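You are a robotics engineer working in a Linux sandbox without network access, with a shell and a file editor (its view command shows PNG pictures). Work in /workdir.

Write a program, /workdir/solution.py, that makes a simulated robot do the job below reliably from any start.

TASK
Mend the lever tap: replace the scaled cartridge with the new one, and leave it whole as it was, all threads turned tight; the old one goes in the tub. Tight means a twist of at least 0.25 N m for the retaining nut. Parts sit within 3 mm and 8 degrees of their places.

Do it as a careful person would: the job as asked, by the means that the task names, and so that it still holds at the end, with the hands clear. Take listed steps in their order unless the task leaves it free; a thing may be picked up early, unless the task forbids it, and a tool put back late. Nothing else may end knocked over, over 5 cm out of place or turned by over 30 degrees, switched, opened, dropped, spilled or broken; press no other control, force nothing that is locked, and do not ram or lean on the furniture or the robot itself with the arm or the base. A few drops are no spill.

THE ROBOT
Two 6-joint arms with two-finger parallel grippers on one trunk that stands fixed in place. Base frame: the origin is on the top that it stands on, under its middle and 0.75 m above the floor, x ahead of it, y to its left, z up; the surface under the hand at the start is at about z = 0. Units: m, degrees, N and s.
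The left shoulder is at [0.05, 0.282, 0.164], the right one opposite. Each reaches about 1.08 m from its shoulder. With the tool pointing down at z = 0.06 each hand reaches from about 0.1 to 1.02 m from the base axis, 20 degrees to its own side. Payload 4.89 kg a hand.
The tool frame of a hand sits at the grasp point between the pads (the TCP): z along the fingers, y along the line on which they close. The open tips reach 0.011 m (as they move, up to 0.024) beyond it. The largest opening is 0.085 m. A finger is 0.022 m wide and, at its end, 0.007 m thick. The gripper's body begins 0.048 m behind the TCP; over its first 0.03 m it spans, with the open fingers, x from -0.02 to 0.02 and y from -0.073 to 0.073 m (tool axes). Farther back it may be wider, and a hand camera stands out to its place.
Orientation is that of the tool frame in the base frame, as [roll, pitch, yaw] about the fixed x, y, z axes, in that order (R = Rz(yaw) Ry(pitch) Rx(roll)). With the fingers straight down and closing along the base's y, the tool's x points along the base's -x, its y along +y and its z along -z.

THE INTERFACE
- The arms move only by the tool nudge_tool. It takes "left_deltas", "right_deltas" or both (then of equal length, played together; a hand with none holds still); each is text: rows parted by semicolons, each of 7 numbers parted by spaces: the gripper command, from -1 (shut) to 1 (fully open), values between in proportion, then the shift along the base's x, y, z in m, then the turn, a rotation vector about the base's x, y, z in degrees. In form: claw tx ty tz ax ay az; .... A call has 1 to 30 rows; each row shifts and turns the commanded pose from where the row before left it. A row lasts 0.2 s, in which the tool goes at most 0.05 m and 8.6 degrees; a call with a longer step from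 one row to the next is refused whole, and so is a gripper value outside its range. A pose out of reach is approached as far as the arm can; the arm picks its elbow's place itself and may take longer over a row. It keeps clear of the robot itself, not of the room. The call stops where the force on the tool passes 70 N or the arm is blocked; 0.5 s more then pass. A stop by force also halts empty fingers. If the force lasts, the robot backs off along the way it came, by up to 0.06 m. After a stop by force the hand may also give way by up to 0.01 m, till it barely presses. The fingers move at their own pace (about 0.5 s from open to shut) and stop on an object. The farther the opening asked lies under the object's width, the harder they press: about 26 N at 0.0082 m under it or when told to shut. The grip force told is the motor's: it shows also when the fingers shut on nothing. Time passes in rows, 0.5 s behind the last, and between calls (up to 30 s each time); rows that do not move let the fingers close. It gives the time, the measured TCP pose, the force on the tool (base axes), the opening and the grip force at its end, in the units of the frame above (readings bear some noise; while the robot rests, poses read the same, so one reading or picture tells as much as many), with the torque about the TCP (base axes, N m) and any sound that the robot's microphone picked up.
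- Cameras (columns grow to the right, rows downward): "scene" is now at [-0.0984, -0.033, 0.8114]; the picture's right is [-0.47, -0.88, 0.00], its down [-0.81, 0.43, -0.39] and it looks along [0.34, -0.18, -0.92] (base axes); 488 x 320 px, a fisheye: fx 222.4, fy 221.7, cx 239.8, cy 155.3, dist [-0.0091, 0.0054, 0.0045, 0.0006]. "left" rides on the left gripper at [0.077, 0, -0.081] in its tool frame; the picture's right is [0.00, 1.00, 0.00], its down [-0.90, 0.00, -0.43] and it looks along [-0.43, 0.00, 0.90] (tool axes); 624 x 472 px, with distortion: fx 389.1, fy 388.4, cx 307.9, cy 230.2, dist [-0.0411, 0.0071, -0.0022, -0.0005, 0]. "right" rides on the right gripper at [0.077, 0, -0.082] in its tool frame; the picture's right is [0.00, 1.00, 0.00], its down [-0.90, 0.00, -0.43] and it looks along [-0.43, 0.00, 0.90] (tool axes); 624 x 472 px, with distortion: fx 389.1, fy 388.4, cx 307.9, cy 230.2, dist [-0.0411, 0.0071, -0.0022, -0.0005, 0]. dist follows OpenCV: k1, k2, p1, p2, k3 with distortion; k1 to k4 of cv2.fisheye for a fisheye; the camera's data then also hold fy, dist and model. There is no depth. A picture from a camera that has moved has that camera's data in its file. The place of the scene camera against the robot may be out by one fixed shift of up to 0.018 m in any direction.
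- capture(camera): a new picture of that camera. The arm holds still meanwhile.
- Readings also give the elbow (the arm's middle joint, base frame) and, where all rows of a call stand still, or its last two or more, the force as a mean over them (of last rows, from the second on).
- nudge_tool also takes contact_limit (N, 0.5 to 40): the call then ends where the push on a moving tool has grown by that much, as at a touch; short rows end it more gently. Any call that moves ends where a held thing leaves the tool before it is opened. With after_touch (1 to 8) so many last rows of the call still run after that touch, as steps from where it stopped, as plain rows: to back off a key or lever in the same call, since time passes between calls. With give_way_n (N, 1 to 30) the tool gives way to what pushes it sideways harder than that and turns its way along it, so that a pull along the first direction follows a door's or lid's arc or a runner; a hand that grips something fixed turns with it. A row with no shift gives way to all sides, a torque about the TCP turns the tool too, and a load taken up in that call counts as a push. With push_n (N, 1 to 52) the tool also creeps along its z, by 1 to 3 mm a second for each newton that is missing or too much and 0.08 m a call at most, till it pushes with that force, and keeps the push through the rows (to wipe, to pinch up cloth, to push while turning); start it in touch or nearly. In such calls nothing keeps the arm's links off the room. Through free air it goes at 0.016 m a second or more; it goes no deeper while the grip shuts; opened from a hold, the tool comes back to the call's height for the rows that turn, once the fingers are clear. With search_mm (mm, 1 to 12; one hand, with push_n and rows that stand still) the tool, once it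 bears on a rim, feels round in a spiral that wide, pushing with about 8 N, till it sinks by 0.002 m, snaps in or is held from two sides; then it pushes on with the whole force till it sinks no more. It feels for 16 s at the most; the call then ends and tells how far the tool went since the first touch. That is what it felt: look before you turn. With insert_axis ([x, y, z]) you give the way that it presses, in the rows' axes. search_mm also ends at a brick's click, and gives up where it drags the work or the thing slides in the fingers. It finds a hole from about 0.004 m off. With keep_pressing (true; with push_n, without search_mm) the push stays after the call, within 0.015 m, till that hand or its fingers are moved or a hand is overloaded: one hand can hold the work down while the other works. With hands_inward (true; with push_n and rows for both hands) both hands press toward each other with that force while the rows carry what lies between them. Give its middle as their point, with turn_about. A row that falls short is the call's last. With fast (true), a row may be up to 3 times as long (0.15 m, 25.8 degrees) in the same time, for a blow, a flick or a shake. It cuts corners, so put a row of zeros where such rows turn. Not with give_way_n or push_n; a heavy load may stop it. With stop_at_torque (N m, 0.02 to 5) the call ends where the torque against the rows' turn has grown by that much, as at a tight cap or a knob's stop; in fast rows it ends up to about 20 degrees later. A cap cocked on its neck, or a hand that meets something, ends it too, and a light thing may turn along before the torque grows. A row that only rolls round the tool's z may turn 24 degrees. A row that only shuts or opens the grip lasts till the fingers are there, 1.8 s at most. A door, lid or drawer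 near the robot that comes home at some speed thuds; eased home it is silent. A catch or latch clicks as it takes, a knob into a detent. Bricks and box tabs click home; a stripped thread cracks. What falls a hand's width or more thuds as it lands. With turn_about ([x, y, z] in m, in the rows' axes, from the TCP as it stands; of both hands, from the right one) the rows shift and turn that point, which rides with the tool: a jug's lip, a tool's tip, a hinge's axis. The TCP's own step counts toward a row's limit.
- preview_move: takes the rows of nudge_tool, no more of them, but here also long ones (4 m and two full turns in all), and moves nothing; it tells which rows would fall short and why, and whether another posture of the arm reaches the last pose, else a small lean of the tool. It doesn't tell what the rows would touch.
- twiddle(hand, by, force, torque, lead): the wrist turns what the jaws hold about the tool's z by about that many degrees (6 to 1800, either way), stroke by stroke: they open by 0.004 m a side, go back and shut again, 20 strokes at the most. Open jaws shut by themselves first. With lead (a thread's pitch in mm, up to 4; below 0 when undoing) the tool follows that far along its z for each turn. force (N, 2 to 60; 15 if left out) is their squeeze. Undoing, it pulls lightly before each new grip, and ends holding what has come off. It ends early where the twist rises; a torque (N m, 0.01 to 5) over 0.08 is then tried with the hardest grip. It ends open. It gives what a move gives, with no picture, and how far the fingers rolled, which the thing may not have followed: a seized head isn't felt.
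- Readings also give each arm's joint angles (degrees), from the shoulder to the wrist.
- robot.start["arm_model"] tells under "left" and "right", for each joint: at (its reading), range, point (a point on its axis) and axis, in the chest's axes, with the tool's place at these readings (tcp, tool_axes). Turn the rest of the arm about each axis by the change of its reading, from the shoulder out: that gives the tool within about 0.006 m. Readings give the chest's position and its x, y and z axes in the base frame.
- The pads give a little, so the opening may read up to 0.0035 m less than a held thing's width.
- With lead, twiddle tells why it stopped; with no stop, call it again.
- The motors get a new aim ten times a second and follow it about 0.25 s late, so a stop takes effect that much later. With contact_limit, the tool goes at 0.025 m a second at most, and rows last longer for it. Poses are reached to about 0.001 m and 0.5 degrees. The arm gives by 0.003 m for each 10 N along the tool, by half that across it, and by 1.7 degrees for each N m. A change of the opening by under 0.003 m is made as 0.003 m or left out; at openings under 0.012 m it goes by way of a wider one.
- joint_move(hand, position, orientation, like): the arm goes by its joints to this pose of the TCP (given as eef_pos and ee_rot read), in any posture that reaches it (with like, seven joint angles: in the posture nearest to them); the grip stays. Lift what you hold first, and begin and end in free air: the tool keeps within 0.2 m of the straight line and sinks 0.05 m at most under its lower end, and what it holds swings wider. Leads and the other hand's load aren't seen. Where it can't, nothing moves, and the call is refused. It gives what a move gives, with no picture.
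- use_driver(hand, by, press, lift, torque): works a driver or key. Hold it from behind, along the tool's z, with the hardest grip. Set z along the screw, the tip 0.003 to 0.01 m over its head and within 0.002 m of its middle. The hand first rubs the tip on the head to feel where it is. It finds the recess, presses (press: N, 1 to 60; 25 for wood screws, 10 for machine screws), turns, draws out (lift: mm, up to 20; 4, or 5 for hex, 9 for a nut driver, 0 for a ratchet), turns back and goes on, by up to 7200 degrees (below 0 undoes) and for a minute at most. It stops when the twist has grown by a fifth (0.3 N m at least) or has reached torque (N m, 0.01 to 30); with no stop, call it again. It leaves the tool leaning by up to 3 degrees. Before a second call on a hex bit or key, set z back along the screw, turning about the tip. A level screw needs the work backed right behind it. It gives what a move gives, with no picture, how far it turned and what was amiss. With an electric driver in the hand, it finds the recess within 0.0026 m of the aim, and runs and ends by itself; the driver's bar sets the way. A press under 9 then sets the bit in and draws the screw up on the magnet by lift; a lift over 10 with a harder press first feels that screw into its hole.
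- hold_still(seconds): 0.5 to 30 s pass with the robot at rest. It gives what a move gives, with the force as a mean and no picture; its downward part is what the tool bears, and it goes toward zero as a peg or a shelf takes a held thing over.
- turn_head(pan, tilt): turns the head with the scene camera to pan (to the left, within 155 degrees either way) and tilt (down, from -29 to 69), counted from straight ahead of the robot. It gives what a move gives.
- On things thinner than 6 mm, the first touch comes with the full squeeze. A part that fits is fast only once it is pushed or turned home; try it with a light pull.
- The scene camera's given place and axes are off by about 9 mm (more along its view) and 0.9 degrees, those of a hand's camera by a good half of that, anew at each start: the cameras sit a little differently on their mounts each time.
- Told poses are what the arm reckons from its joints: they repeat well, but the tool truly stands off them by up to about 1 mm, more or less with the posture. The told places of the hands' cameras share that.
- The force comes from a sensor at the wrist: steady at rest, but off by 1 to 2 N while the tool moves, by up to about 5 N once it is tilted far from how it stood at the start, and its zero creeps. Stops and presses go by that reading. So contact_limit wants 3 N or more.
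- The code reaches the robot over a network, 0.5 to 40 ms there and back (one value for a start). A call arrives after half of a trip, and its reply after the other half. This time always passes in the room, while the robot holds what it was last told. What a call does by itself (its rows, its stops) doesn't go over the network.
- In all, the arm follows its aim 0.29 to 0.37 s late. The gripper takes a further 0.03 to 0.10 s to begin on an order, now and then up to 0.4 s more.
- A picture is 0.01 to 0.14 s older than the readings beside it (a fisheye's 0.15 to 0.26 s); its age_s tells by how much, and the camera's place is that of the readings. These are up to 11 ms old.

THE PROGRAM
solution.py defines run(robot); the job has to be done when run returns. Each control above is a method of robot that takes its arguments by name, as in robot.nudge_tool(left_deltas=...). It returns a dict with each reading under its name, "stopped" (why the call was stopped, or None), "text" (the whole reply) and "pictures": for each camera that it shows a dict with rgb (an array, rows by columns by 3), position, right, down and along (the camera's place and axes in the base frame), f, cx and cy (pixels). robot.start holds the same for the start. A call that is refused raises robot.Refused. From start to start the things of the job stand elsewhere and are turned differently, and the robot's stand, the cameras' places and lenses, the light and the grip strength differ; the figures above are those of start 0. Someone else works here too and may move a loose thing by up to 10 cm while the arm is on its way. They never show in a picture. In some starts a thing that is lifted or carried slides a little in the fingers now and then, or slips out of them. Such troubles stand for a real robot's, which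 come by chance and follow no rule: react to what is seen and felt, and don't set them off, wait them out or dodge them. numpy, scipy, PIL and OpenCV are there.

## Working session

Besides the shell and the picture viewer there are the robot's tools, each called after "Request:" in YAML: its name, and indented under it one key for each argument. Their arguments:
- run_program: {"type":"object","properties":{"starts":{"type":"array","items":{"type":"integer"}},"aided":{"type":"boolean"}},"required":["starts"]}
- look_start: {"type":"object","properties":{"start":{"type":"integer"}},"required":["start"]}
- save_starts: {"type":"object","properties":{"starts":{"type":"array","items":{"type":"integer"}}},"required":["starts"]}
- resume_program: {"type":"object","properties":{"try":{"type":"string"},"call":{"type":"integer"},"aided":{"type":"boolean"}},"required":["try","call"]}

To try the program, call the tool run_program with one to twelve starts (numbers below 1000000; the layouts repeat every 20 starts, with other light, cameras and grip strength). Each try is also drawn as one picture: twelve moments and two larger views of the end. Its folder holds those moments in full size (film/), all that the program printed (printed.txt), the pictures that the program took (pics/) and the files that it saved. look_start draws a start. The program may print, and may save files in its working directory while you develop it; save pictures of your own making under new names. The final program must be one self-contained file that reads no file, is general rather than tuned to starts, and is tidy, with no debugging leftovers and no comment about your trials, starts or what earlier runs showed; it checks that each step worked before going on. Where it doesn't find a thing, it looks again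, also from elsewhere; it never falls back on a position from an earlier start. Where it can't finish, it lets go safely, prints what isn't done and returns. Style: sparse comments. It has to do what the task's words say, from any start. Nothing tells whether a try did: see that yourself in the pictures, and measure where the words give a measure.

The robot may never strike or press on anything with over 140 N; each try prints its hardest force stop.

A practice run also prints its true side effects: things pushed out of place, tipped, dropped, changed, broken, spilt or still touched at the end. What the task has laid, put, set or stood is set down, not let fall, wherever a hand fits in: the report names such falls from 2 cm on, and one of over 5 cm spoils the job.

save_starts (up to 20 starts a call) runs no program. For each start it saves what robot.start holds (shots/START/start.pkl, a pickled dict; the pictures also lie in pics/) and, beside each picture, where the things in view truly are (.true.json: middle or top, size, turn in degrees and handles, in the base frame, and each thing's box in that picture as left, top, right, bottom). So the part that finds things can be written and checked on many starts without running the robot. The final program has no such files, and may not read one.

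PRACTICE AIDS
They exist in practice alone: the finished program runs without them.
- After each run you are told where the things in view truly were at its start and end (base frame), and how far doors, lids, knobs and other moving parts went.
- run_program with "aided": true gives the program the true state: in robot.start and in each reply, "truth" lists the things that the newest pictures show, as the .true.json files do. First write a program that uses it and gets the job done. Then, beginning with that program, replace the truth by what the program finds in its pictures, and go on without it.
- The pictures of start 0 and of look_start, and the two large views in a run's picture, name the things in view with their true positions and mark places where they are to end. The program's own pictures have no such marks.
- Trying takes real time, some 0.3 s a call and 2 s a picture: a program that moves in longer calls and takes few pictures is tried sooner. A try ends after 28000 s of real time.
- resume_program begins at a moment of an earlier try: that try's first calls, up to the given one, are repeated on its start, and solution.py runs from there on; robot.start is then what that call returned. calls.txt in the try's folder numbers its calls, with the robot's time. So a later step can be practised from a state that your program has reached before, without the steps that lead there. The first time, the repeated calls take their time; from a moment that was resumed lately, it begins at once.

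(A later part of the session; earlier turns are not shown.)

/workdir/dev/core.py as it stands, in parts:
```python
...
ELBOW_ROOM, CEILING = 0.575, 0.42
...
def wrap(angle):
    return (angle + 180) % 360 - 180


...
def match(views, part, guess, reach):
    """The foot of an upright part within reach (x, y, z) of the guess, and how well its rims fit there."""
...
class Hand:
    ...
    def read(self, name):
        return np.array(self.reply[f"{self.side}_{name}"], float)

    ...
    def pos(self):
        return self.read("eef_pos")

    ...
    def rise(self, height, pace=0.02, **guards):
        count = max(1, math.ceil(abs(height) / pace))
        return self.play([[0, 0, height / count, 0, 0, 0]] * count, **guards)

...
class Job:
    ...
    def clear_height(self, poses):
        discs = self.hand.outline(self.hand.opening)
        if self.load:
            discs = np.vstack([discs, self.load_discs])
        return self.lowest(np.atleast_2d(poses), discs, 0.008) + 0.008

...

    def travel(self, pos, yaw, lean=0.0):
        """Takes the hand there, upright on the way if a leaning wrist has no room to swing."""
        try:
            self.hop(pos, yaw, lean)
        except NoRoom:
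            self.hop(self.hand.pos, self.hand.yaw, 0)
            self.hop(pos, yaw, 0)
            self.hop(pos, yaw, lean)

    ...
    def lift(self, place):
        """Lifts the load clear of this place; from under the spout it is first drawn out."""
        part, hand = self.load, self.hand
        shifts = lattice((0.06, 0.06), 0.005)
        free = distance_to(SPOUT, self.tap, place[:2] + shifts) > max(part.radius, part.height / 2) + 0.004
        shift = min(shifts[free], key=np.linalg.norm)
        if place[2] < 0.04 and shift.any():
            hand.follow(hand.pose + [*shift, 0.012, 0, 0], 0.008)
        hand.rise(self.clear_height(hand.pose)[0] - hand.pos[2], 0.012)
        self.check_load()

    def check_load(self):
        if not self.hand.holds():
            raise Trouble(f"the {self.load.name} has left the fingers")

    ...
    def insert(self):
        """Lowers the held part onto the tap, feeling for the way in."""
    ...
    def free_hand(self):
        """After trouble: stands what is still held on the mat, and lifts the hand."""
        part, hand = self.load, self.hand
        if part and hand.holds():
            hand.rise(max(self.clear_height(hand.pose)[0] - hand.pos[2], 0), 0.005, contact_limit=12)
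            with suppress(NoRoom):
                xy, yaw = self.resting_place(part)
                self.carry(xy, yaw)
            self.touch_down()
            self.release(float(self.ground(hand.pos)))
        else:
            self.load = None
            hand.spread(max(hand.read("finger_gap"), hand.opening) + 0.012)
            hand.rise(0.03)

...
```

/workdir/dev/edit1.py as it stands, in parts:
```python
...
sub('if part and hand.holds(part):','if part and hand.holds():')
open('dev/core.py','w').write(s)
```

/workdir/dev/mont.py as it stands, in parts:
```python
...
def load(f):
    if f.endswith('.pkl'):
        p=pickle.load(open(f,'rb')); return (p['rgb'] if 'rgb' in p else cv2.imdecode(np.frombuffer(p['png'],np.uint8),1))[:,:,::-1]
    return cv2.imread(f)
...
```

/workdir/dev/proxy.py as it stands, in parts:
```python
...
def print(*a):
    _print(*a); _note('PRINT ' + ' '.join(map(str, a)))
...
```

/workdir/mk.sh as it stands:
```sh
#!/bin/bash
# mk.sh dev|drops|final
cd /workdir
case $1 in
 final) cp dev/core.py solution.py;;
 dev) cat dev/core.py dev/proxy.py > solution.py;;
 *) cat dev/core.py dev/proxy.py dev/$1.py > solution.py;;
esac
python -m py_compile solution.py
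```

```bash
cd /workdir && cp dev/core.py dev/core_v3.py && python - <<'E'
s=open('dev/core.py').read()
def rep(a,b,n=1):
    global s
    assert s.count(a)==n,(a,s.count(a))
    s=s.replace(a,b)
rep('''        hand.rise(self.clear_height(hand.pose)[0] - hand.pos[2], 0.012)
        self.check_load()
''','''        self.rise_clear(0.012)
        self.check_load()
''')
rep('''            hand.rise(max(self.clear_height(hand.pose)[0] - hand.pos[2], 0), 0.005, contact_limit=12)
''','''            self.rise_clear(0.005, contact_limit=12)
''')
rep('''    def travel(self, pos, yaw, lean=0.0):
''','''    def rise_clear(self, pace, **guards):
        """Lifts the hand over what is about it, or just a little if it is beside a tall thing."""
        need = self.clear_height(self.hand.pose)[0]
        self.hand.rise(max(need - self.hand.pos[2], 0) if need < CEILING else 0.07, pace, **guards)

    def travel(self, pos, yaw, lean=0.0):
''')
open('dev/core.py','w').write(s)
E
awk 'length>120{print FILENAME": "FNR": "length}' dev/core.py
python - <<'E'
import ast,re
src=open('/workdir/dev/core.py').read()
t=ast.parse(src)
names=set()
for n in ast.walk(t):
    if isinstance(n,(ast.FunctionDef,ast.ClassDef)): names.add(n.name)
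    if isinstance(n,(ast.Import,ast.ImportFrom)):
        for a in n.names: names.add(a.asname or a.name)
    if isinstance(n,ast.Name) and isinstance(n.ctx,ast.Store): names.add(n.id)
    if isinstance(n,ast.Attribute) and isinstance(n.ctx,ast.Store): names.add(n.attr)
    if isinstance(n,ast.arg): names.add(n.arg)
for n in sorted(names):
    if len(re.findall(r'\b'+re.escape(n)+r'\b',src))<2: print('unused',n)
# locals never read
for f in ast.walk(t):
    if isinstance(f,ast.FunctionDef):
        st={n.id for n in ast.walk(f) if isinstance(n,ast.Name) and isinstance(n.ctx,ast.Store)}|{a.arg for a in f.args.args}
        ld={n.id for n in ast.walk(f) if isinstance(n,ast.Name) and isinstance(n.ctx,ast.Load)}
        u=st-ld-{'_','self'}
        if u: print(f.name,u)
E
```

```text
dev/core.py: 400: 122
dev/core.py: 1172: 122
```

```bash
cd /workdir && python - <<'E'
import glob,re
# did anything get moved by someone else in earlier runs?  compare first and later truth of tub / tap / new cartridge before it is touched
for d in sorted(glob.glob('runs/0[12][0-9]_start*')):
    try: L=open(d+'/log.txt').read().splitlines()
    except: continue
    seen={}
    out=[]
    for l in L:
        if l.startswith('DROP'): break
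        if 'fetch<put_on newcar' in l: break
        for m in re.finditer(r'(new|tub|tap)\((-?\d+) (-?\d+) f',l):
            k=m.group(1); p=(int(m.group(2)),int(m.group(3)))
            if k in seen and abs(p[0]-seen[k][0])+abs(p[1]-seen[k][1])>12: out.append((k,seen[k],p,l.split()[0:2]))
            seen[k]=p
    if out: print(d,out)
E
```

```text
(no output)
```

```bash
cd /workdir && python - <<'E'
import glob,re
S={'lev':'levlev','shr':'shrshr','nut':'retnut','ring':'thrrin','new':'newcar','old':'scacar','tub':'zzz','tap':'zzz'}
n=0
for d in sorted(glob.glob('runs/0*_start*')):
    try: L=open(d+'/log.txt').read().splitlines()
    except: continue
    seen={}; out=[]; n+=1
    for l in L:
        if re.match(r'\d+ r ',l) and ('fetch' in l or 'take_fallen' in l or 'turn_up' in l):
            for k,v in S.items():
                if ' '+v+' ' in l: seen.pop(k,None)
        if not l.startswith('  #'): continue
        for m in re.finditer(r'(lev|shr|nut|ring|new|old|tub|tap)\((-?\d+) (-?\d+) f(\d+)',l):
            k=m.group(1); p=(int(m.group(2)),int(m.group(3)))
            if int(m.group(4))>12: seen.pop(k,None); continue
            if k in seen and abs(p[0]-seen[k][0])+abs(p[1]-seen[k][1])>15: out.append((k,seen[k],p,l.split()[0:2]))
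            seen[k]=p
    if out: print(d,out)
print(n)
E
sed -n 398,402p dev/core.py; sed -n 1170,1174p dev/core.py
```

```text
runs/019_start132 [('nut', (294, -61), (313, -100), ['#34', 'sight_aside<locate<take_off'])]
runs/019_start139 [('nut', (265, -105), (261, -150), ['#50', 'sight_aside<locate<put_on'])]
105
def fit_outline(views, shape, pose, reach):
    """The pose (x, y, heading) of a rectangle within reach of a guess, and how well its edges fit."""
    corners = [(shape.x + i * shape.half_x, j * shape.half_y, shape.top) for i, j in ((1, 1), (1, -1), (-1, -1), (-1, 1))]
    lines = list(zip(corners, corners[1:] + corners[:1]))

    def release(self, z):
        """Lets go of the held part, whose foot is at this height."""
        self.feet[self.load], self.headings[self.load] = np.r_[self.hand.pos[:2], z], wrap(self.hand.yaw + self.load_turn)
        self.let_go()
```

```bash
cd /workdir && python - <<'E'
s=open('dev/core.py').read()
def rep(a,b,n=1):
    global s
    assert s.count(a)==n,(a,s.count(a))
    s=s.replace(a,b)
rep('''    corners = [(shape.x + i * shape.half_x, j * shape.half_y, shape.top) for i, j in ((1, 1), (1, -1), (-1, -1), (-1, 1))]
''','''    signs = (1, 1), (1, -1), (-1, -1), (-1, 1)
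    corners = [(shape.x + i * shape.half_x, j * shape.half_y, shape.top) for i, j in signs]
''')
rep('''        self.feet[self.load], self.headings[self.load] = np.r_[self.hand.pos[:2], z], wrap(self.hand.yaw + self.load_turn)
''','''        self.feet[self.load] = np.r_[self.hand.pos[:2], z]
        self.headings[self.load] = wrap(self.hand.yaw + self.load_turn)
''')
open('dev/core.py','w').write(s)
E
./mk.sh final && cmp dev/core.py solution.py && grep -n "open(\|pickle\|truth" solution.py
```

```text
(no output)
```

Request:
run_program:
  starts: [200,201,202,203,204,205,206,207,208,209,210,211]

```text
start 200: the program ran to its end; ended at 545 s after 392 calls; force stops 0; side effects: none; picture: runs/024_start200/film.png
truly, at the start (base frame, m): new cartridge middle [0.212, 0.178, 0.041], turned -21.0 degrees; shroud middle [0.26, 0.02, 0.094], turned -90.0 degrees; tap lever middle [0.229, 0.02, 0.124], turned -90.0 degrees; scrap tray top [0.22, -0.145, 0.009], turned -90.0 degrees; blue cold water paddle middle [0.45, 0.348, 0.2], turned to -0.0 degrees (shut 0.0, open 20.0); bottle seat middle [0.613, 0.396, 0.353], turned -92.0 degrees; red hot water paddle middle [0.454, 0.451, 0.2], turned to -0.0 degrees (shut 0.0, open 20.0); water dispenser middle [0.59, 0.397, 0.193], turned -92.0 degrees; leaflet middle [0.567, -0.266, 0.133], turned -102.0 degrees; grey and yellow cloth middle [0.573, 0.123, 0.011], its own corners [[0.491, 0.19, 0.003], [0.442, 0.195, 0.003], [0.55, 0.228, 0.003], [0.482, 0.155, 0.008]], 32% lying open; drip tray grille middle [0.482, 0.402, 0.028], turned -92.0 degrees; drip tray middle [0.482, 0.402, 0.019], turned -92.0 degrees; lever tap middle [0.235, 0.02, 0.048], turned -90.0 degrees; lever tap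 kit board middle [0.285, 0.02, 0.003], turned -90.0 degrees
truly, at the end (base frame, m): shroud middle [0.26, 0.02, 0.094], turned -90.0 degrees; tap lever middle [0.23, 0.021, 0.124], turned -91.0 degrees; scaled cartridge middle [0.224, -0.122, 0.045], turned -90.0 degrees; scrap tray top [0.22, -0.145, 0.009], turned -90.0 degrees; lever tap middle [0.236, 0.021, 0.048], turned -90.0 degrees; lever tap kit board middle [0.285, 0.02, 0.003], turned -90.0 degrees; tub middle [0.22, -0.145, 0.02], turned -90.0 degrees; blue cold water paddle middle [0.45, 0.348, 0.2], turned to -0.0 degrees (shut 0.0, open 20.0); grey and yellow cloth middle [0.573, 0.123, 0.011], its own corners [[0.491, 0.19, 0.003], [0.442, 0.195, 0.003], [0.55, 0.228, 0.003], [0.482, 0.155, 0.008]], 32% lying open
truly, parts that move: blue cold water paddle turns from 0 (shut) to 20 (open) degrees: -0 at the start, -0 to -0 on the way, -0 at the end; red hot water paddle turns from 0 (shut) to 20 (open) degrees: -0 at the start, -0 to -0 on the way, -0 at the end
Trying again: stopped in row 4 (right hand): the held thing left the tool; the commanded pose is now the measured one
The tap is mended and the scaled cartridge is in the tub.

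start 201: the program ran to its end; ended at 487 s after 338 calls; force stops 0; side effects: none; picture: runs/024_start201/film.png
truly, at the start (base frame, m): new cartridge middle [0.2, 0.165, 0.041], turned -102.0 degrees; shroud middle [0.26, 0.02, 0.094], turned -90.0 degrees; tap lever middle [0.229, 0.02, 0.124], turned -90.0 degrees; scrap tray top [0.22, -0.145, 0.009], turned -90.0 degrees; blue cold water paddle middle [0.45, 0.348, 0.2], turned to -0.0 degrees (shut 0.0, open 20.0); leaflet middle [0.573, -0.282, 0.133], turned -84.0 degrees; bottle seat middle [0.613, 0.396, 0.353], turned -92.0 degrees; red hot water paddle middle [0.454, 0.451, 0.2], turned to -0.0 degrees (shut 0.0, open 20.0); water dispenser middle [0.59, 0.397, 0.193], turned -92.0 degrees; dispenser cord middle [0.68, -0.277, -0.073]; grey and yellow cloth middle [0.573, 0.123, 0.011], its own corners [[0.491, 0.19, 0.003], [0.442, 0.195, 0.003], [0.55, 0.228, 0.003], [0.482, 0.155, 0.008]], 32% lying open; drip tray grille middle [0.482, 0.401, 0.028], turned -92.0 degrees; drip tray middle [0.482, 0.401, 0.019], turned -92.0 degrees; lever tap middle [0.236, 0.02, 0.048], turned -90.0 degrees
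truly, at the end (base frame, m): shroud middle [0.26, 0.02, 0.094], turned -91.0 degrees; tap lever middle [0.23, 0.021, 0.124], turned -91.0 degrees; scaled cartridge middle [0.227, -0.123, 0.045], turned -90.0 degrees; scrap tray top [0.22, -0.145, 0.009], turned -90.0 degrees; lever tap middle [0.236, 0.02, 0.048], turned -90.0 degrees; lever tap kit board middle [0.285, 0.02, 0.003], turned -90.0 degrees; tub middle [0.22, -0.145, 0.02], turned -90.0 degrees; blue cold water paddle middle [0.45, 0.348, 0.2], turned to -0.0 degrees (shut 0.0, open 20.0); grey and yellow cloth middle [0.573, 0.123, 0.011], its own corners [[0.491, 0.19, 0.003], [0.442, 0.195, 0.003], [0.55, 0.228, 0.003], [0.482, 0.155, 0.008]], 32% lying open
truly, parts that move: blue cold water paddle turns from 0 (shut) to 20 (open) degrees: -0 at the start, -0 to -0 on the way, -0 at the end; red hot water paddle turns from 0 (shut) to 20 (open) degrees: -0 at the start, -0 to -0 on the way, -0 at the end
The tap is mended and the scaled cartridge is in the tub.

start 202: the program ran to its end; ended at 504 s after 354 calls; force stops 0; side effects: none; picture: runs/024_start202/film.png
truly, at the start (base frame, m): new cartridge middle [0.216, 0.147, 0.041], turned 96.0 degrees; shroud middle [0.26, 0.02, 0.094], turned -90.0 degrees; tap lever middle [0.229, 0.02, 0.124], turned -90.0 degrees; scrap tray top [0.22, -0.145, 0.009], turned -90.0 degrees; dry dropping middle [0.503, 0.297, 0.386], turned -90.0 degrees; bottle seat middle [0.613, 0.396, 0.353], turned -92.0 degrees; leaflet middle [0.552, -0.224, 0.133], turned -90.0 degrees; blue cold water paddle middle [0.45, 0.348, 0.2], turned to -0.0 degrees (shut 0.0, open 20.0); water dispenser middle [0.59, 0.397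, 0.193], turned -92.0 degrees; red hot water paddle middle [0.454, 0.451, 0.2], turned to -0.0 degrees (shut 0.0, open 20.0); dispenser cord middle [0.68, -0.277, -0.073]; grey and yellow cloth middle [0.573, 0.123, 0.011], its own corners [[0.491, 0.19, 0.003], [0.442, 0.195, 0.003], [0.55, 0.228, 0.003], [0.482, 0.155, 0.008]], 32% lying open; drip tray grille middle [0.482, 0.401, 0.028], turned -92.0 degrees; drip tray middle [0.482, 0.401, 0.019], turned -92.0 degrees
truly, at the end (base frame, m): shroud middle [0.261, 0.02, 0.094], turned -90.0 degrees; tap lever middle [0.23, 0.02, 0.124], turned -90.0 degrees; scaled cartridge middle [0.227, -0.122, 0.045], turned -90.0 degrees; scrap tray top [0.22, -0.145, 0.009], turned -90.0 degrees; lever tap middle [0.236, 0.02, 0.048], turned -90.0 degrees; lever tap kit board middle [0.285, 0.02, 0.003], turned -90.0 degrees; dry dropping middle [0.503, 0.297, 0.386], turned -90.0 degrees; tub middle [0.22, -0.145, 0.02], turned -90.0 degrees; blue cold water paddle middle [0.45, 0.348, 0.2], turned to -0.0 degrees (shut 0.0, open 20.0); leaflet middle [0.552, -0.224, 0.133], turned -90.0 degrees; grey and yellow cloth middle [0.573, 0.123, 0.011], its own corners [[0.491, 0.19, 0.003], [0.442, 0.195, 0.003], [0.55, 0.228, 0.003], [0.482, 0.155, 0.008]], 32% lying open
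truly, parts that move: blue cold water paddle turns from 0 (shut) to 20 (open) degrees: -0 at the start, -0 to -0 on the way, -0 at the end; red hot water paddle turns from 0 (shut) to 20 (open) degrees: -0 at the start, -0 to -0 on the way, -0 at the end
The tap is mended and the scaled cartridge is in the tub.

start 203: the program ran to its end; ended at 516 s after 363 calls; force stops 0; side effects: none; picture: runs/024_start203/film.png
truly, at the start (base frame, m): new cartridge middle [0.144, 0.155, 0.041], turned 145.0 degrees; shroud middle [0.21, 0.02, 0.094], turned -90.0 degrees; tap lever middle [0.179, 0.02, 0.124], turned -90.0 degrees; scrap tray top [0.17, -0.145, 0.009], turned -90.0 degrees; dry dropping middle [0.453, 0.297, 0.386], turned -90.0 degrees; bottle seat middle [0.563, 0.396, 0.353], turned -92.0 degrees; blue cold water paddle middle [0.4, 0.348, 0.2], turned to -0.0 degrees (shut 0.0, open 20.0); water dispenser middle [0.54, 0.397, 0.193], turned -92.0 degrees; red hot water paddle middle [0.404, 0.451, 0.2], turned to -0.0 degrees (shut 0.0, open 20.0); leaflet middle [0.51, -0.24, 0.133], turned -90.0 degrees; grey and yellow cloth middle [0.523, 0.123, 0.011], its own corners [[0.441, 0.19, 0.003], [0.392, 0.195, 0.003], [0.5, 0.228, 0.003], [0.432, 0.155, 0.008]], 32% lying open; drip tray grille middle [0.432, 0.401, 0.028], turned -92.0 degrees; drip tray middle [0.432, 0.401, 0.019], turned -92.0 degrees
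truly, at the end (base frame, m): shroud middle [0.211, 0.02, 0.094], turned -90.0 degrees; tap lever middle [0.18, 0.021, 0.124], turned -91.0 degrees; scaled cartridge middle [0.177, -0.122, 0.045], turned -90.0 degrees; scrap tray top [0.17, -0.145, 0.009], turned -90.0 degrees; lever tap middle [0.186, 0.021, 0.048], turned -90.0 degrees; lever tap kit board middle [0.235, 0.02, 0.003], turned -90.0 degrees; dry dropping middle [0.453, 0.297, 0.386], turned -90.0 degrees; tub middle [0.17, -0.145, 0.02], turned -90.0 degrees; blue cold water paddle middle [0.4, 0.348, 0.2], turned to -0.0 degrees (shut 0.0, open 20.0); grey and yellow cloth middle [0.523, 0.123, 0.011], its own corners [[0.441, 0.19, 0.003], [0.392, 0.195, 0.003], [0.5, 0.228, 0.003], [0.432, 0.155, 0.008]], 32% lying open; leaflet middle [0.51, -0.24, 0.133], turned -90.0 degrees
truly, parts that move: blue cold water paddle turns from 0 (shut) to 20 (open) degrees: -0 at the start, -0 to -0 on the way, -0 at the end; red hot water paddle turns from 0 (shut) to 20 (open) degrees: -0 at the start, -0 to -0 on the way, -0 at the end
The tap is mended and the scaled cartridge is in the tub.

start 204: the program ran to its end; ended at 517 s after 351 calls; force stops 0; side effects: none; picture: runs/024_start204/film.png
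truly, at the start (base frame, m): new cartridge middle [0.177, 0.197, 0.041], turned -1.0 degrees; shroud middle [0.26, 0.02, 0.094], turned -90.0 degrees; tap lever middle [0.229, 0.02, 0.124], turned -90.0 degrees; scrap tray top [0.22, -0.145, 0.009], turned -90.0 degrees; dry dropping middle [0.502, 0.297, 0.386], turned -90.0 degrees; bottle seat middle [0.613, 0.396, 0.353], turned -92.0 degrees; blue cold water paddle middle [0.45, 0.348, 0.2], turned to -0.0 degrees (shut 0.0, open 20.0); red hot water paddle middle [0.454, 0.451, 0.2], turned to -0.0 degrees (shut 0.0, open 20.0); water dispenser middle [0.59, 0.397, 0.193], turned -92.0 degrees; leaflet middle [0.573, -0.222, 0.133], turned -95.0 degrees; drip tray grille middle [0.482, 0.402, 0.028], turned -92.0 degrees; drip tray middle [0.482, 0.402, 0.019], turned -92.0 degrees; lever tap middle [0.235, 0.02, 0.048], turned -90.0 degrees; lever tap kit board middle [0.285, 0.02, 0.003], turned -90.0 degrees; tub middle [0.22, -0.145, 0.02], turned -90.0 degrees; grey and yellow cloth middle [0.573, 0.123, 0.011], its own corners [[0.491, 0.19, 0.003], [0.442, 0.195, 0.003], [0.55, 0.228, 0.003], [0.482, 0.155, 0.008]], 32% lying open
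truly, at the end (base frame, m): shroud middle [0.26, 0.02, 0.094], turned -90.0 degrees; tap lever middle [0.23, 0.021, 0.124], turned -91.0 degrees; scaled cartridge middle [0.225, -0.123, 0.045], turned -90.0 degrees; scrap tray top [0.22, -0.145, 0.009], turned -90.0 degrees; lever tap middle [0.236, 0.021, 0.048], turned -90.0 degrees; lever tap kit board middle [0.285, 0.02, 0.003], turned -90.0 degrees; dry dropping middle [0.502, 0.297, 0.386], turned -90.0 degrees; tub middle [0.22, -0.145, 0.02], turned -90.0 degrees; blue cold water paddle middle [0.45, 0.348, 0.2], turned to -0.0 degrees (shut 0.0, open 20.0); grey and yellow cloth middle [0.573, 0.123, 0.011], its own corners [[0.491, 0.19, 0.003], [0.442, 0.195, 0.003], [0.55, 0.228, 0.003], [0.482, 0.155, 0.008]], 32% lying open; leaflet middle [0.573, -0.222, 0.133], turned -95.0 degrees
truly, parts that move: blue cold water paddle turns from 0 (shut) to 20 (open) degrees: -0 at the start, -0 to -0 on the way, -0 at the end; red hot water paddle turns from 0 (shut) to 20 (open) degrees: -0 at the start, -0 to -0 on the way, -0 at the end
The tap is mended and the scaled cartridge is in the tub.

start 205: the program ran to its end; ended at 481 s after 342 calls; force stops 0; side effects: none; picture: runs/024_start205/film.png
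truly, at the start (base frame, m): new cartridge middle [0.17, 0.249, 0.041], turned -173.0 degrees; shroud middle [0.26, 0.12, 0.094], turned -90.0 degrees; tap lever middle [0.23, 0.12, 0.124], turned -90.0 degrees; scrap tray top [0.22, -0.045, 0.009], turned -90.0 degrees; red hot water paddle middle [0.454, 0.551, 0.2], turned to -0.0 degrees (shut 0.0, open 20.0); blue cold water paddle middle [0.45, 0.448, 0.2], turned to -0.0 degrees (shut 0.0, open 20.0); bottle seat middle [0.613, 0.496, 0.353], turned -92.0 degrees; water dispenser middle [0.59, 0.497, 0.193], turned -92.0 degrees; drip tray grille middle [0.482, 0.501, 0.028], turned -92.0 degrees; drip tray middle [0.482, 0.501, 0.019], turned -92.0 degrees; leaflet middle [0.559, -0.087, 0.133], turned -100.0 degrees; lever tap middle [0.236, 0.12, 0.048], turned -90.0 degrees; lever tap kit board middle [0.285, 0.12, 0.003], turned -90.0 degrees; tub middle [0.22, -0.045, 0.02], turned -90.0 degrees
truly, at the end (base frame, m): shroud middle [0.26, 0.12, 0.094], turned -89.0 degrees; tap lever middle [0.23, 0.12, 0.124], turned -91.0 degrees; scaled cartridge middle [0.228, -0.024, 0.045], turned -90.0 degrees; scrap tray top [0.22, -0.045, 0.009], turned -90.0 degrees; lever tap middle [0.236, 0.12, 0.048], turned -90.0 degrees; lever tap kit board middle [0.285, 0.12, 0.003], turned -90.0 degrees; tub middle [0.22, -0.045, 0.02], turned -90.0 degrees; blue cold water paddle middle [0.45, 0.448, 0.2], turned to -0.0 degrees (shut 0.0, open 20.0); leaflet middle [0.559, -0.087, 0.133], turned -100.0 degrees; grey and yellow cloth middle [0.573, 0.223, 0.011], its own corners [[0.491, 0.29, 0.003], [0.442, 0.295, 0.003], [0.55, 0.328, 0.003], [0.482, 0.255, 0.008]], 32% lying open
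truly, parts that move: red hot water paddle turns from 0 (shut) to 20 (open) degrees: -0 at the start, -0 to -0 on the way, -0 at the end; blue cold water paddle turns from 0 (shut) to 20 (open) degrees: -0 at the start, -0 to -0 on the way, -0 at the end
The tap is mended and the scaled cartridge is in the tub.

start 206: the program ran to its end; ended at 587 s after 387 calls; force stops 0; side effects: none; picture: runs/024_start206/film.png
truly, at the start (base frame, m): new cartridge middle [0.136, 0.17, 0.041], turned 124.0 degrees; shroud middle [0.21, 0.02, 0.094], turned -90.0 degrees; tap lever middle [0.179, 0.02, 0.124], turned -90.0 degrees; scrap tray top [0.17, -0.145, 0.009], turned -90.0 degrees; blue cold water paddle middle [0.4, 0.348, 0.2], turned to -0.0 degrees (shut 0.0, open 20.0); red hot water paddle middle [0.404, 0.451, 0.2], turned to -0.0 degrees (shut 0.0, open 20.0); leaflet middle [0.527, -0.238, 0.133], turned -88.0 degrees; bottle seat middle [0.563, 0.396, 0.353], turned -92.0 degrees; water dispenser middle [0.54, 0.397, 0.193], turned -92.0 degrees; drip tray grille middle [0.432, 0.402, 0.028], turned -92.0 degrees; lever tap middle [0.185, 0.02, 0.048], turned -90.0 degrees; grey and yellow cloth middle [0.523, 0.123, 0.011], its own corners [[0.441, 0.19, 0.003], [0.392, 0.195, 0.003], [0.5, 0.228, 0.003], [0.432, 0.155, 0.008]], 32% lying open; drip tray middle [0.432, 0.402, 0.019], turned -92.0 degrees; lever tap kit board middle [0.235, 0.02, 0.003], turned -90.0 degrees
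truly, at the end (base frame, m): shroud middle [0.21, 0.021, 0.094], turned -91.0 degrees; tap lever middle [0.18, 0.021, 0.124], turned -91.0 degrees; scaled cartridge middle [0.176, -0.122, 0.045], turned -90.0 degrees; scrap tray top [0.17, -0.145, 0.009], turned -90.0 degrees; lever tap middle [0.186, 0.021, 0.048], turned -90.0 degrees; lever tap kit board middle [0.235, 0.02, 0.003], turned -90.0 degrees; tub middle [0.17, -0.145, 0.02], turned -90.0 degrees; blue cold water paddle middle [0.4, 0.348, 0.2], turned to -0.0 degrees (shut 0.0, open 20.0); grey and yellow cloth middle [0.523, 0.123, 0.011], its own corners [[0.441, 0.19, 0.003], [0.392, 0.195, 0.003], [0.5, 0.228, 0.003], [0.432, 0.155, 0.008]], 32% lying open
truly, parts that move: blue cold water paddle turns from 0 (shut) to 20 (open) degrees: -0 at the start, -0 to -0 on the way, -0 at the end; red hot water paddle turns from 0 (shut) to 20 (open) degrees: -0 at the start, -0 to -0 on the way, -0 at the end
Trying again: stopped in row 4 (right hand): the held thing left the tool; the commanded pose is now the measured one
The tap is mended and the scaled cartridge is in the tub.

start 207: the program ran to its end; ended at 522 s after 361 calls; force stops 0; side effects: none; picture: runs/024_start207/film.png
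truly, at the start (base frame, m): new cartridge middle [0.134, 0.159, 0.041], turned 82.0 degrees; shroud middle [0.21, 0.02, 0.094], turned -90.0 degrees; tap lever middle [0.179, 0.02, 0.124], turned -90.0 degrees; scrap tray top [0.17, -0.145, 0.009], turned -90.0 degrees; blue cold water paddle middle [0.4, 0.348, 0.2], turned to -0.0 degrees (shut 0.0, open 20.0); leaflet middle [0.553, -0.184, 0.133], turned -94.0 degrees; red hot water paddle middle [0.404, 0.451, 0.2], turned to -0.0 degrees (shut 0.0, open 20.0); water dispenser middle [0.54, 0.397, 0.193], turned -92.0 degrees; grey and yellow cloth middle [0.523, 0.123, 0.011], its own corners [[0.441, 0.19, 0.003], [0.392, 0.195, 0.003], [0.5, 0.228, 0.003], [0.432, 0.155, 0.008]], 32% lying open; lever tap middle [0.185, 0.02, 0.048], turned -90.0 degrees; lever tap kit board middle [0.235, 0.02, 0.003], turned -90.0 degrees; drip tray grille middle [0.432, 0.402, 0.028], turned -92.0 degrees; drip tray middle [0.432, 0.402, 0.019], turned -92.0 degrees
truly, at the end (base frame, m): shroud middle [0.21, 0.02, 0.094], turned -90.0 degrees; tap lever middle [0.18, 0.021, 0.124], turned -91.0 degrees; scaled cartridge middle [0.176, -0.122, 0.045], turned -90.0 degrees; scrap tray top [0.17, -0.145, 0.009], turned -90.0 degrees; lever tap middle [0.186, 0.02, 0.048], turned -90.0 degrees; lever tap kit board middle [0.235, 0.02, 0.003], turned -90.0 degrees; tub middle [0.17, -0.145, 0.02], turned -90.0 degrees; blue cold water paddle middle [0.4, 0.348, 0.2], turned to -0.0 degrees (shut 0.0, open 20.0); grey and yellow cloth middle [0.523, 0.123, 0.011], its own corners [[0.441, 0.19, 0.003], [0.392, 0.195, 0.003], [0.5, 0.228, 0.003], [0.432, 0.155, 0.008]], 32% lying open; leaflet middle [0.553, -0.184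, 0.133], turned -94.0 degrees
truly, parts that move: blue cold water paddle turns from 0 (shut) to 20 (open) degrees: -0 at the start, -0 to -0 on the way, -0 at the end; red hot water paddle turns from 0 (shut) to 20 (open) degrees: -0 at the start, -0 to -0 on the way, -0 at the end
Trying again: the shroud has slid in the fingers
The tap is mended and the scaled cartridge is in the tub.

start 208: the program ran to its end; ended at 494 s after 344 calls; force stops 0; side effects: none; picture: runs/024_start208/film.png
truly, at the start (base frame, m): new cartridge middle [0.262, 0.184, 0.041], turned -46.0 degrees; shroud middle [0.26, 0.02, 0.094], turned -90.0 degrees; tap lever middle [0.229, 0.02, 0.124], turned -90.0 degrees; scrap tray top [0.22, -0.145, 0.009], turned -90.0 degrees; blue cold water paddle middle [0.45, 0.348, 0.2], turned to -0.0 degrees (shut 0.0, open 20.0); leaflet middle [0.573, -0.258, 0.133], turned -85.0 degrees; bottle seat middle [0.613, 0.396, 0.353], turned -92.0 degrees; red hot water paddle middle [0.454, 0.451, 0.2], turned to -0.0 degrees (shut 0.0, open 20.0); water dispenser middle [0.59, 0.397, 0.193], turned -92.0 degrees; drip tray grille middle [0.482, 0.401, 0.028], turned -92.0 degrees; drip tray middle [0.482, 0.401, 0.019], turned -92.0 degrees; grey and yellow cloth middle [0.573, 0.123, 0.011], its own corners [[0.491, 0.19, 0.003], [0.442, 0.195, 0.003], [0.55, 0.228, 0.003], [0.482, 0.155, 0.008]], 32% lying open; lever tap middle [0.236, 0.02, 0.048], turned -90.0 degrees; lever tap kit board middle [0.285, 0.02, 0.003], turned -90.0 degrees
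truly, at the end (base frame, m): shroud middle [0.261, 0.02, 0.094], turned -90.0 degrees; tap lever middle [0.23, 0.02, 0.124], turned -90.0 degrees; scaled cartridge middle [0.228, -0.124, 0.045], turned -89.0 degrees; scrap tray top [0.22, -0.145, 0.009], turned -90.0 degrees; lever tap middle [0.236, 0.02, 0.048], turned -90.0 degrees; lever tap kit board middle [0.285, 0.02, 0.003], turned -90.0 degrees; tub middle [0.22, -0.145, 0.02], turned -90.0 degrees; blue cold water paddle middle [0.45, 0.348, 0.2], turned to -0.0 degrees (shut 0.0, open 20.0); grey and yellow cloth middle [0.573, 0.123, 0.011], its own corners [[0.491, 0.19, 0.003], [0.442, 0.195, 0.003], [0.55, 0.228, 0.003], [0.482, 0.155, 0.008]], 32% lying open
truly, parts that move: blue cold water paddle turns from 0 (shut) to 20 (open) degrees: -0 at the start, -0 to -0 on the way, -0 at the end; red hot water paddle turns from 0 (shut) to 20 (open) degrees: -0 at the start, -0 to -0 on the way, -0 at the end
The tap is mended and the scaled cartridge is in the tub.

start 209: the program ran to its end; ended at 545 s after 369 calls; force stops 0; side effects: none; picture: runs/024_start209/film.png
truly, at the start (base frame, m): new cartridge middle [0.278, 0.13, 0.041], turned 142.0 degrees; shroud middle [0.26, 0.02, 0.094], turned -90.0 degrees; tap lever middle [0.229, 0.02, 0.124], turned -90.0 degrees; scrap tray top [0.22, -0.145, 0.009], turned -90.0 degrees; blue cold water paddle middle [0.45, 0.348, 0.2], turned to -0.0 degrees (shut 0.0, open 20.0); bottle seat middle [0.613, 0.396, 0.353], turned -92.0 degrees; red hot water paddle middle [0.454, 0.451, 0.2], turned to -0.0 degrees (shut 0.0, open 20.0); leaflet middle [0.547, -0.234, 0.133], turned -96.0 degrees; water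 dispenser middle [0.59, 0.397, 0.193], turned -92.0 degrees; drip tray grille middle [0.482, 0.401, 0.028], turned -92.0 degrees; drip tray middle [0.482, 0.401, 0.019], turned -92.0 degrees; grey and yellow cloth middle [0.573, 0.123, 0.011], its own corners [[0.491, 0.19, 0.003], [0.442, 0.195, 0.003], [0.55, 0.228, 0.003], [0.482, 0.155, 0.008]], 32% lying open; lever tap middle [0.236, 0.02, 0.048], turned -90.0 degrees; lever tap kit board middle [0.285, 0.02, 0.003], turned -90.0 degrees
truly, at the end (base frame, m): new cartridge middle [0.258, 0.021, 0.089], turned -92.0 degrees; shroud middle [0.26, 0.021, 0.094], turned -90.0 degrees; tap lever middle [0.23, 0.021, 0.124], turned -91.0 degrees; scaled cartridge middle [0.228, -0.122, 0.045], turned -90.0 degrees; scrap tray top [0.22, -0.145, 0.009], turned -90.0 degrees; lever tap middle [0.236, 0.021, 0.048], turned -90.0 degrees; lever tap kit board middle [0.285, 0.02, 0.003], turned -90.0 degrees; tub middle [0.22, -0.145, 0.02], turned -90.0 degrees; blue cold water paddle middle [0.45, 0.348, 0.2], turned to -0.0 degrees (shut 0.0, open 20.0); leaflet middle [0.547, -0.234, 0.133], turned -96.0 degrees; grey and yellow cloth middle [0.573, 0.123, 0.011], its own corners [[0.491, 0.19, 0.003], [0.442, 0.195, 0.003], [0.55, 0.228, 0.003], [0.482, 0.155, 0.008]], 32% lying open
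truly, parts that move: blue cold water paddle turns from 0 (shut) to 20 (open) degrees: -0 at the start, -0 to -0 on the way, -0 at the end; red hot water paddle turns from 0 (shut) to 20 (open) degrees: -0 at the start, -0 to -0 on the way, -0 at the end
Trying again: the retaining nut has slid in the fingers
The tap is mended and the scaled cartridge is in the tub.

start 210: the program ran to its end; ended at 613 s after 407 calls; force stops 0; side effects: none; picture: runs/024_start210/film.png
truly, at the start (base frame, m): new cartridge middle [0.194, 0.156, 0.041], turned -77.0 degrees; shroud middle [0.26, 0.02, 0.094], turned -90.0 degrees; tap lever middle [0.229, 0.02, 0.124], turned -90.0 degrees; scrap tray top [0.22, -0.145, 0.009], turned -90.0 degrees; blue cold water paddle middle [0.45, 0.348, 0.2], turned to -0.0 degrees (shut 0.0, open 20.0); bottle seat middle [0.613, 0.396, 0.353], turned -92.0 degrees; leaflet middle [0.56, -0.291, 0.133], turned -100.0 degrees; red hot water paddle middle [0.454, 0.451, 0.2], turned to -0.0 degrees (shut 0.0, open 20.0); water dispenser middle [0.59, 0.397, 0.193], turned -92.0 degrees; grey and yellow cloth middle [0.573, 0.123, 0.011], its own corners [[0.491, 0.19, 0.003], [0.442, 0.195, 0.003], [0.55, 0.228, 0.003], [0.482, 0.155, 0.008]], 32% lying open; drip tray grille middle [0.482, 0.401, 0.028], turned -92.0 degrees; drip tray middle [0.482, 0.401, 0.019], turned -92.0 degrees; lever tap middle [0.236, 0.02, 0.048], turned -90.0 degrees
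truly, at the end (base frame, m): shroud middle [0.26, 0.02, 0.094], turned -91.0 degrees; tap lever middle [0.229, 0.021, 0.124], turned -91.0 degrees; scaled cartridge middle [0.225, -0.124, 0.045], turned -90.0 degrees; scrap tray top [0.22, -0.145, 0.009], turned -90.0 degrees; lever tap middle [0.235, 0.02, 0.048], turned -90.0 degrees; lever tap kit board middle [0.285, 0.02, 0.003], turned -90.0 degrees; tub middle [0.22, -0.145, 0.02], turned -90.0 degrees; blue cold water paddle middle [0.45, 0.348, 0.2], turned to -0.0 degrees (shut 0.0, open 20.0); grey and yellow cloth middle [0.573, 0.123, 0.011], its own corners [[0.491, 0.19, 0.003], [0.442, 0.195, 0.003], [0.55, 0.228, 0.003], [0.482, 0.155, 0.008]], 32% lying open
truly, parts that move: blue cold water paddle turns from 0 (shut) to 20 (open) degrees: -0 at the start, -0 to -0 on the way, -0 at the end; red hot water paddle turns from 0 (shut) to 20 (open) degrees: -0 at the start, -0 to -0 on the way, -0 at the end
Trying again: stopped in row 7 (right hand): the held thing left the tool; the commanded pose is now the measured one
Trying again: the shroud does not go on
The tap is mended and the scaled cartridge is in the tub.

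start 211: the program ran to its end; ended at 558 s after 395 calls; force stops 0; side effects: none; picture: runs/024_start211/film.png
truly, at the start (base frame, m): new cartridge middle [0.258, 0.123, 0.041], turned -17.0 degrees; shroud middle [0.26, -0.03, 0.094], turned -90.0 degrees; tap lever middle [0.229, -0.03, 0.124], turned -90.0 degrees; scrap tray top [0.22, -0.195, 0.009], turned -90.0 degrees; blue cold water paddle middle [0.45, 0.298, 0.2], turned to -0.0 degrees (shut 0.0, open 20.0); leaflet middle [0.597, -0.286, 0.133], turned -86.0 degrees; bottle seat middle [0.613, 0.346, 0.353], turned -92.0 degrees; water dispenser middle [0.59, 0.347, 0.193], turned -92.0 degrees; red hot water paddle middle [0.454, 0.401, 0.2], turned to -0.0 degrees (shut 0.0, open 20.0); grey and yellow cloth middle [0.573, 0.073, 0.011], its own corners [[0.491, 0.14, 0.003], [0.442, 0.145, 0.003], [0.55, 0.178, 0.003], [0.482, 0.105, 0.008]], 32% lying open; lever tap middle [0.235, -0.03, 0.048], turned -90.0 degrees; lever tap kit board middle [0.285, -0.03, 0.003], turned -90.0 degrees; drip tray grille middle [0.482, 0.351, 0.028], turned -92.0 degrees; drip tray middle [0.482, 0.351, 0.019], turned -92.0 degrees
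truly, at the end (base frame, m): shroud middle [0.26, -0.03, 0.094], turned -90.0 degrees; tap lever middle [0.229, -0.03, 0.124], turned -89.0 degrees; scaled cartridge middle [0.225, -0.173, 0.045], turned -90.0 degrees; scrap tray top [0.22, -0.195, 0.009], turned -90.0 degrees; lever tap middle [0.235, -0.029, 0.048], turned -90.0 degrees; lever tap kit board middle [0.285, -0.03, 0.003], turned -90.0 degrees; tub middle [0.22, -0.195, 0.02], turned -90.0 degrees; blue cold water paddle middle [0.45, 0.298, 0.2], turned to -0.0 degrees (shut 0.0, open 20.0); grey and yellow cloth middle [0.573, 0.073, 0.011], its own corners [[0.491, 0.14, 0.003], [0.442, 0.145, 0.003], [0.55, 0.178, 0.003], [0.482, 0.105, 0.008]], 32% lying open
truly, parts that move: blue cold water paddle turns from 0 (shut) to 20 (open) degrees: -0 at the start, -0 to -0 on the way, -0 at the end; red hot water paddle turns from 0 (shut) to 20 (open) degrees: -0 at the start, -0 to -0 on the way, -0 at the end
Trying again: the thrust ring does not sit in its place
Trying again: the thrust ring has slid in the fingers
The tap is mended and the scaled cartridge is in the tub.
```

View /workdir/runs/024_start211/film.png

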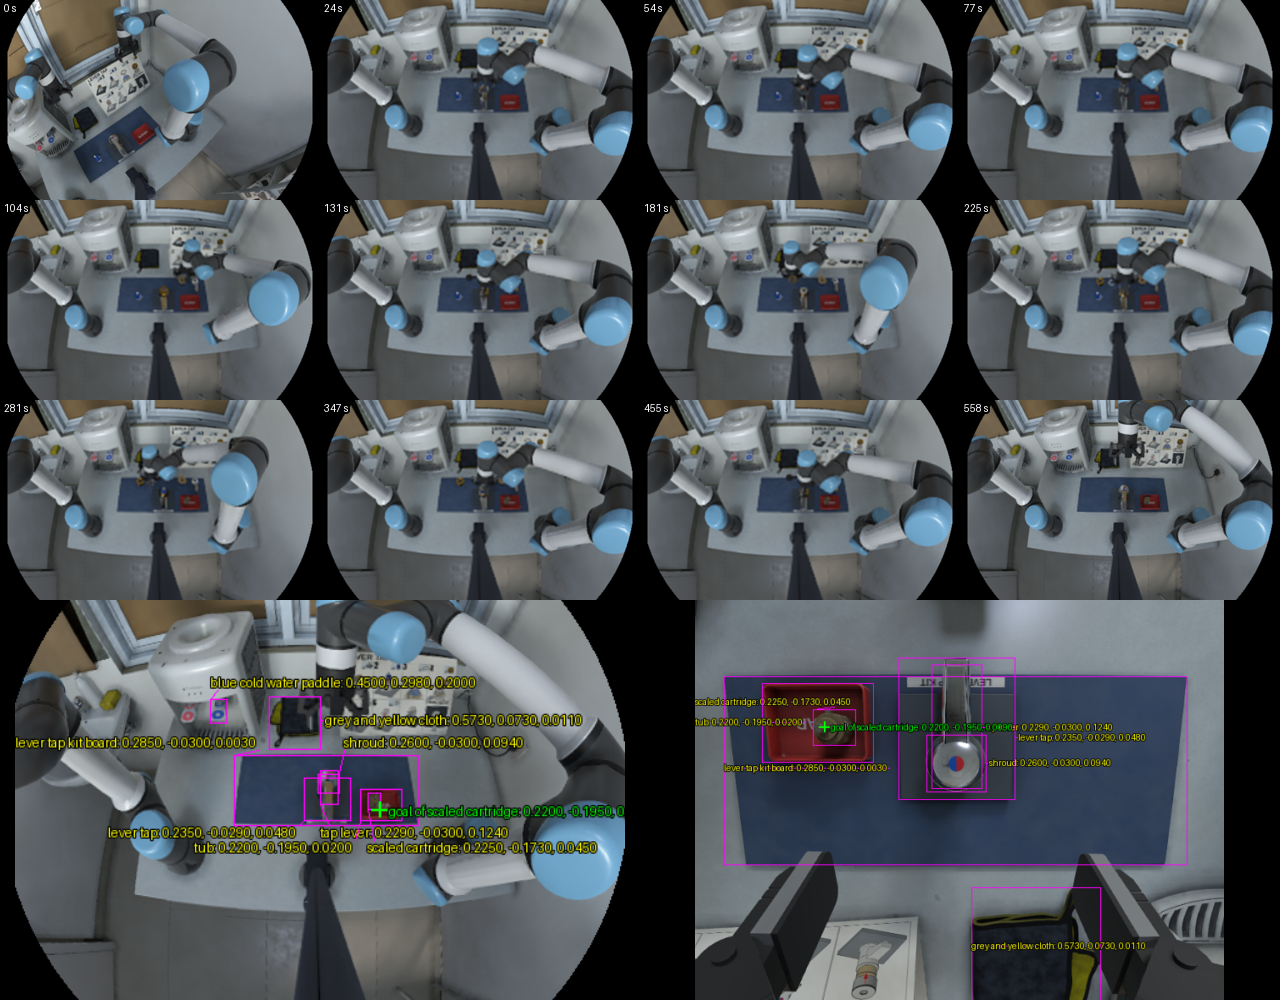

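```bash
cd /workdir && ls runs/024_start211 runs/024_start211/film && ls runs/024_start211/pics | wc -l && ls runs/024_start211/pics | tail -8 && sed -n 1,5p runs/024_start211/calls.txt | cut -c1-250 && grep -n "torque" runs/024_start211/calls.txt | tail -5 | cut -c1-250; cat dev/mont.py
```

```text
runs/024_start211:
calls.txt
film
film.png
pics
printed.txt
solution.py

runs/024_start211/film:
00_0s.png
01_24s.png
02_54s.png
03_77s.png
04_104s.png
05_131s.png
06_181s.png
07_225s.png
08_281s.png
09_347s.png
10_455s.png
11_558s.png
136
422_right.json
422_right.png
433_right.json
433_right.png
435_right.json
435_right.png
440_right.json
440_right.png
1 1.2 s nudge_tool
2 7.9 s nudge_tool
3 8.7 s nudge_tool
4 9.6 s nudge_tool
5 11.1 s turn_head
import sys,pickle,cv2,numpy as np
def load(f):
    if f.endswith('.pkl'):
        p=pickle.load(open(f,'rb')); return (p['rgb'] if 'rgb' in p else cv2.imdecode(np.frombuffer(p['png'],np.uint8),1))[:,:,::-1]
    return cv2.imread(f)
import argparse
a=argparse.ArgumentParser(); a.add_argument('files',nargs='+'); a.add_argument('-c',type=int,default=3); a.add_argument('-s',type=float,default=1); a.add_argument('-o',default='/workdir/v/a.png'); a.add_argument('--crop',type=int,nargs=4); a.add_argument('--noflip',action='store_true'); a.add_argument('-g',type=float,default=1.0)
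a=a.parse_args()
ims=[]
for f in a.files:
    i=load(f)
    if a.crop: i=i[a.crop[1]:a.crop[3],a.crop[0]:a.crop[2]]
    if not a.noflip: i=i[::-1,::-1]
    i=np.ascontiguousarray(i)
    if a.g!=1: i=(255*(i/255.)**a.g).astype(np.uint8)
    i=cv2.resize(i,None,fx=a.s,fy=a.s,interpolation=cv2.INTER_CUBIC if a.s>1 else cv2.INTER_AREA)
    cv2.putText(i,'/'.join(f.split('/')[-2:])[-34:],(2,12),0,0.42,(0,255,255),1)
    ims.append(i)
h=max(i.shape[0] for i in ims); w=max(i.shape[1] for i in ims)
ims=[cv2.copyMakeBorder(i,0,h-i.shape[0],0,w-i.shape[1],0) for i in ims]
while len(ims)%a.c: ims.append(ims[0]*0)
cv2.imwrite(a.o,np.vstack([np.hstack(ims[k:k+a.c]) for k in range(0,len(ims),a.c)]))
```

```bash
cd /workdir && cat > dev/stages.py <<'E'
"""montage of the tap after each assembly stage, from the pictures of an unaided run"""
import sys,glob,json,cv2,numpy as np
rows=[]
for d in sys.argv[1:]:
    fs=sorted(glob.glob(d+'/pics/*_right.json'),key=lambda f:int(f.split('/')[-1].split('_')[0]))
    ms=[json.load(open(f)) for f in fs]
    P=np.array([m['position'] for m in ms])
    # sight_on_tap: pairs of pictures at the same height, the second from the robot's side
    pairs=[i for i in range(1,len(ms)) if abs(P[i,2]-P[i-1,2])<0.002 and 0.09<np.linalg.norm(P[i,:2]-P[i-1,:2])<0.108 and abs(ms[i]['along'][1])<0.12 and ms[i]['along'][0]>0.3]
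    ims=[]
    for i in pairs[-9:]:
        im=cv2.imread(fs[i][:-5]+'.png')[150:400,188:428][::-1,::-1].copy()
        im=cv2.resize(im,None,fx=0.62,fy=0.62,interpolation=cv2.INTER_AREA)
        cv2.putText(im,f"{d[-3:]} {fs[i].split('/')[-1][:3]} z{(P[i,2]-0.082)*1000:.0f}",(2,12),0,0.42,(0,255,255),1)
        ims.append(im)
    while len(ims)<9: ims.insert(0,ims[0]*0)
    rows.append(np.hstack(ims))
cv2.imwrite('/workdir/v/a.png',np.vstack(rows))
E
python dev/stages.py runs/024_start20[0-5] && cp v/a.png v/b.png && python dev/stages.py runs/024_start20[6-9] runs/024_start21*
```

```text
(no output)
```

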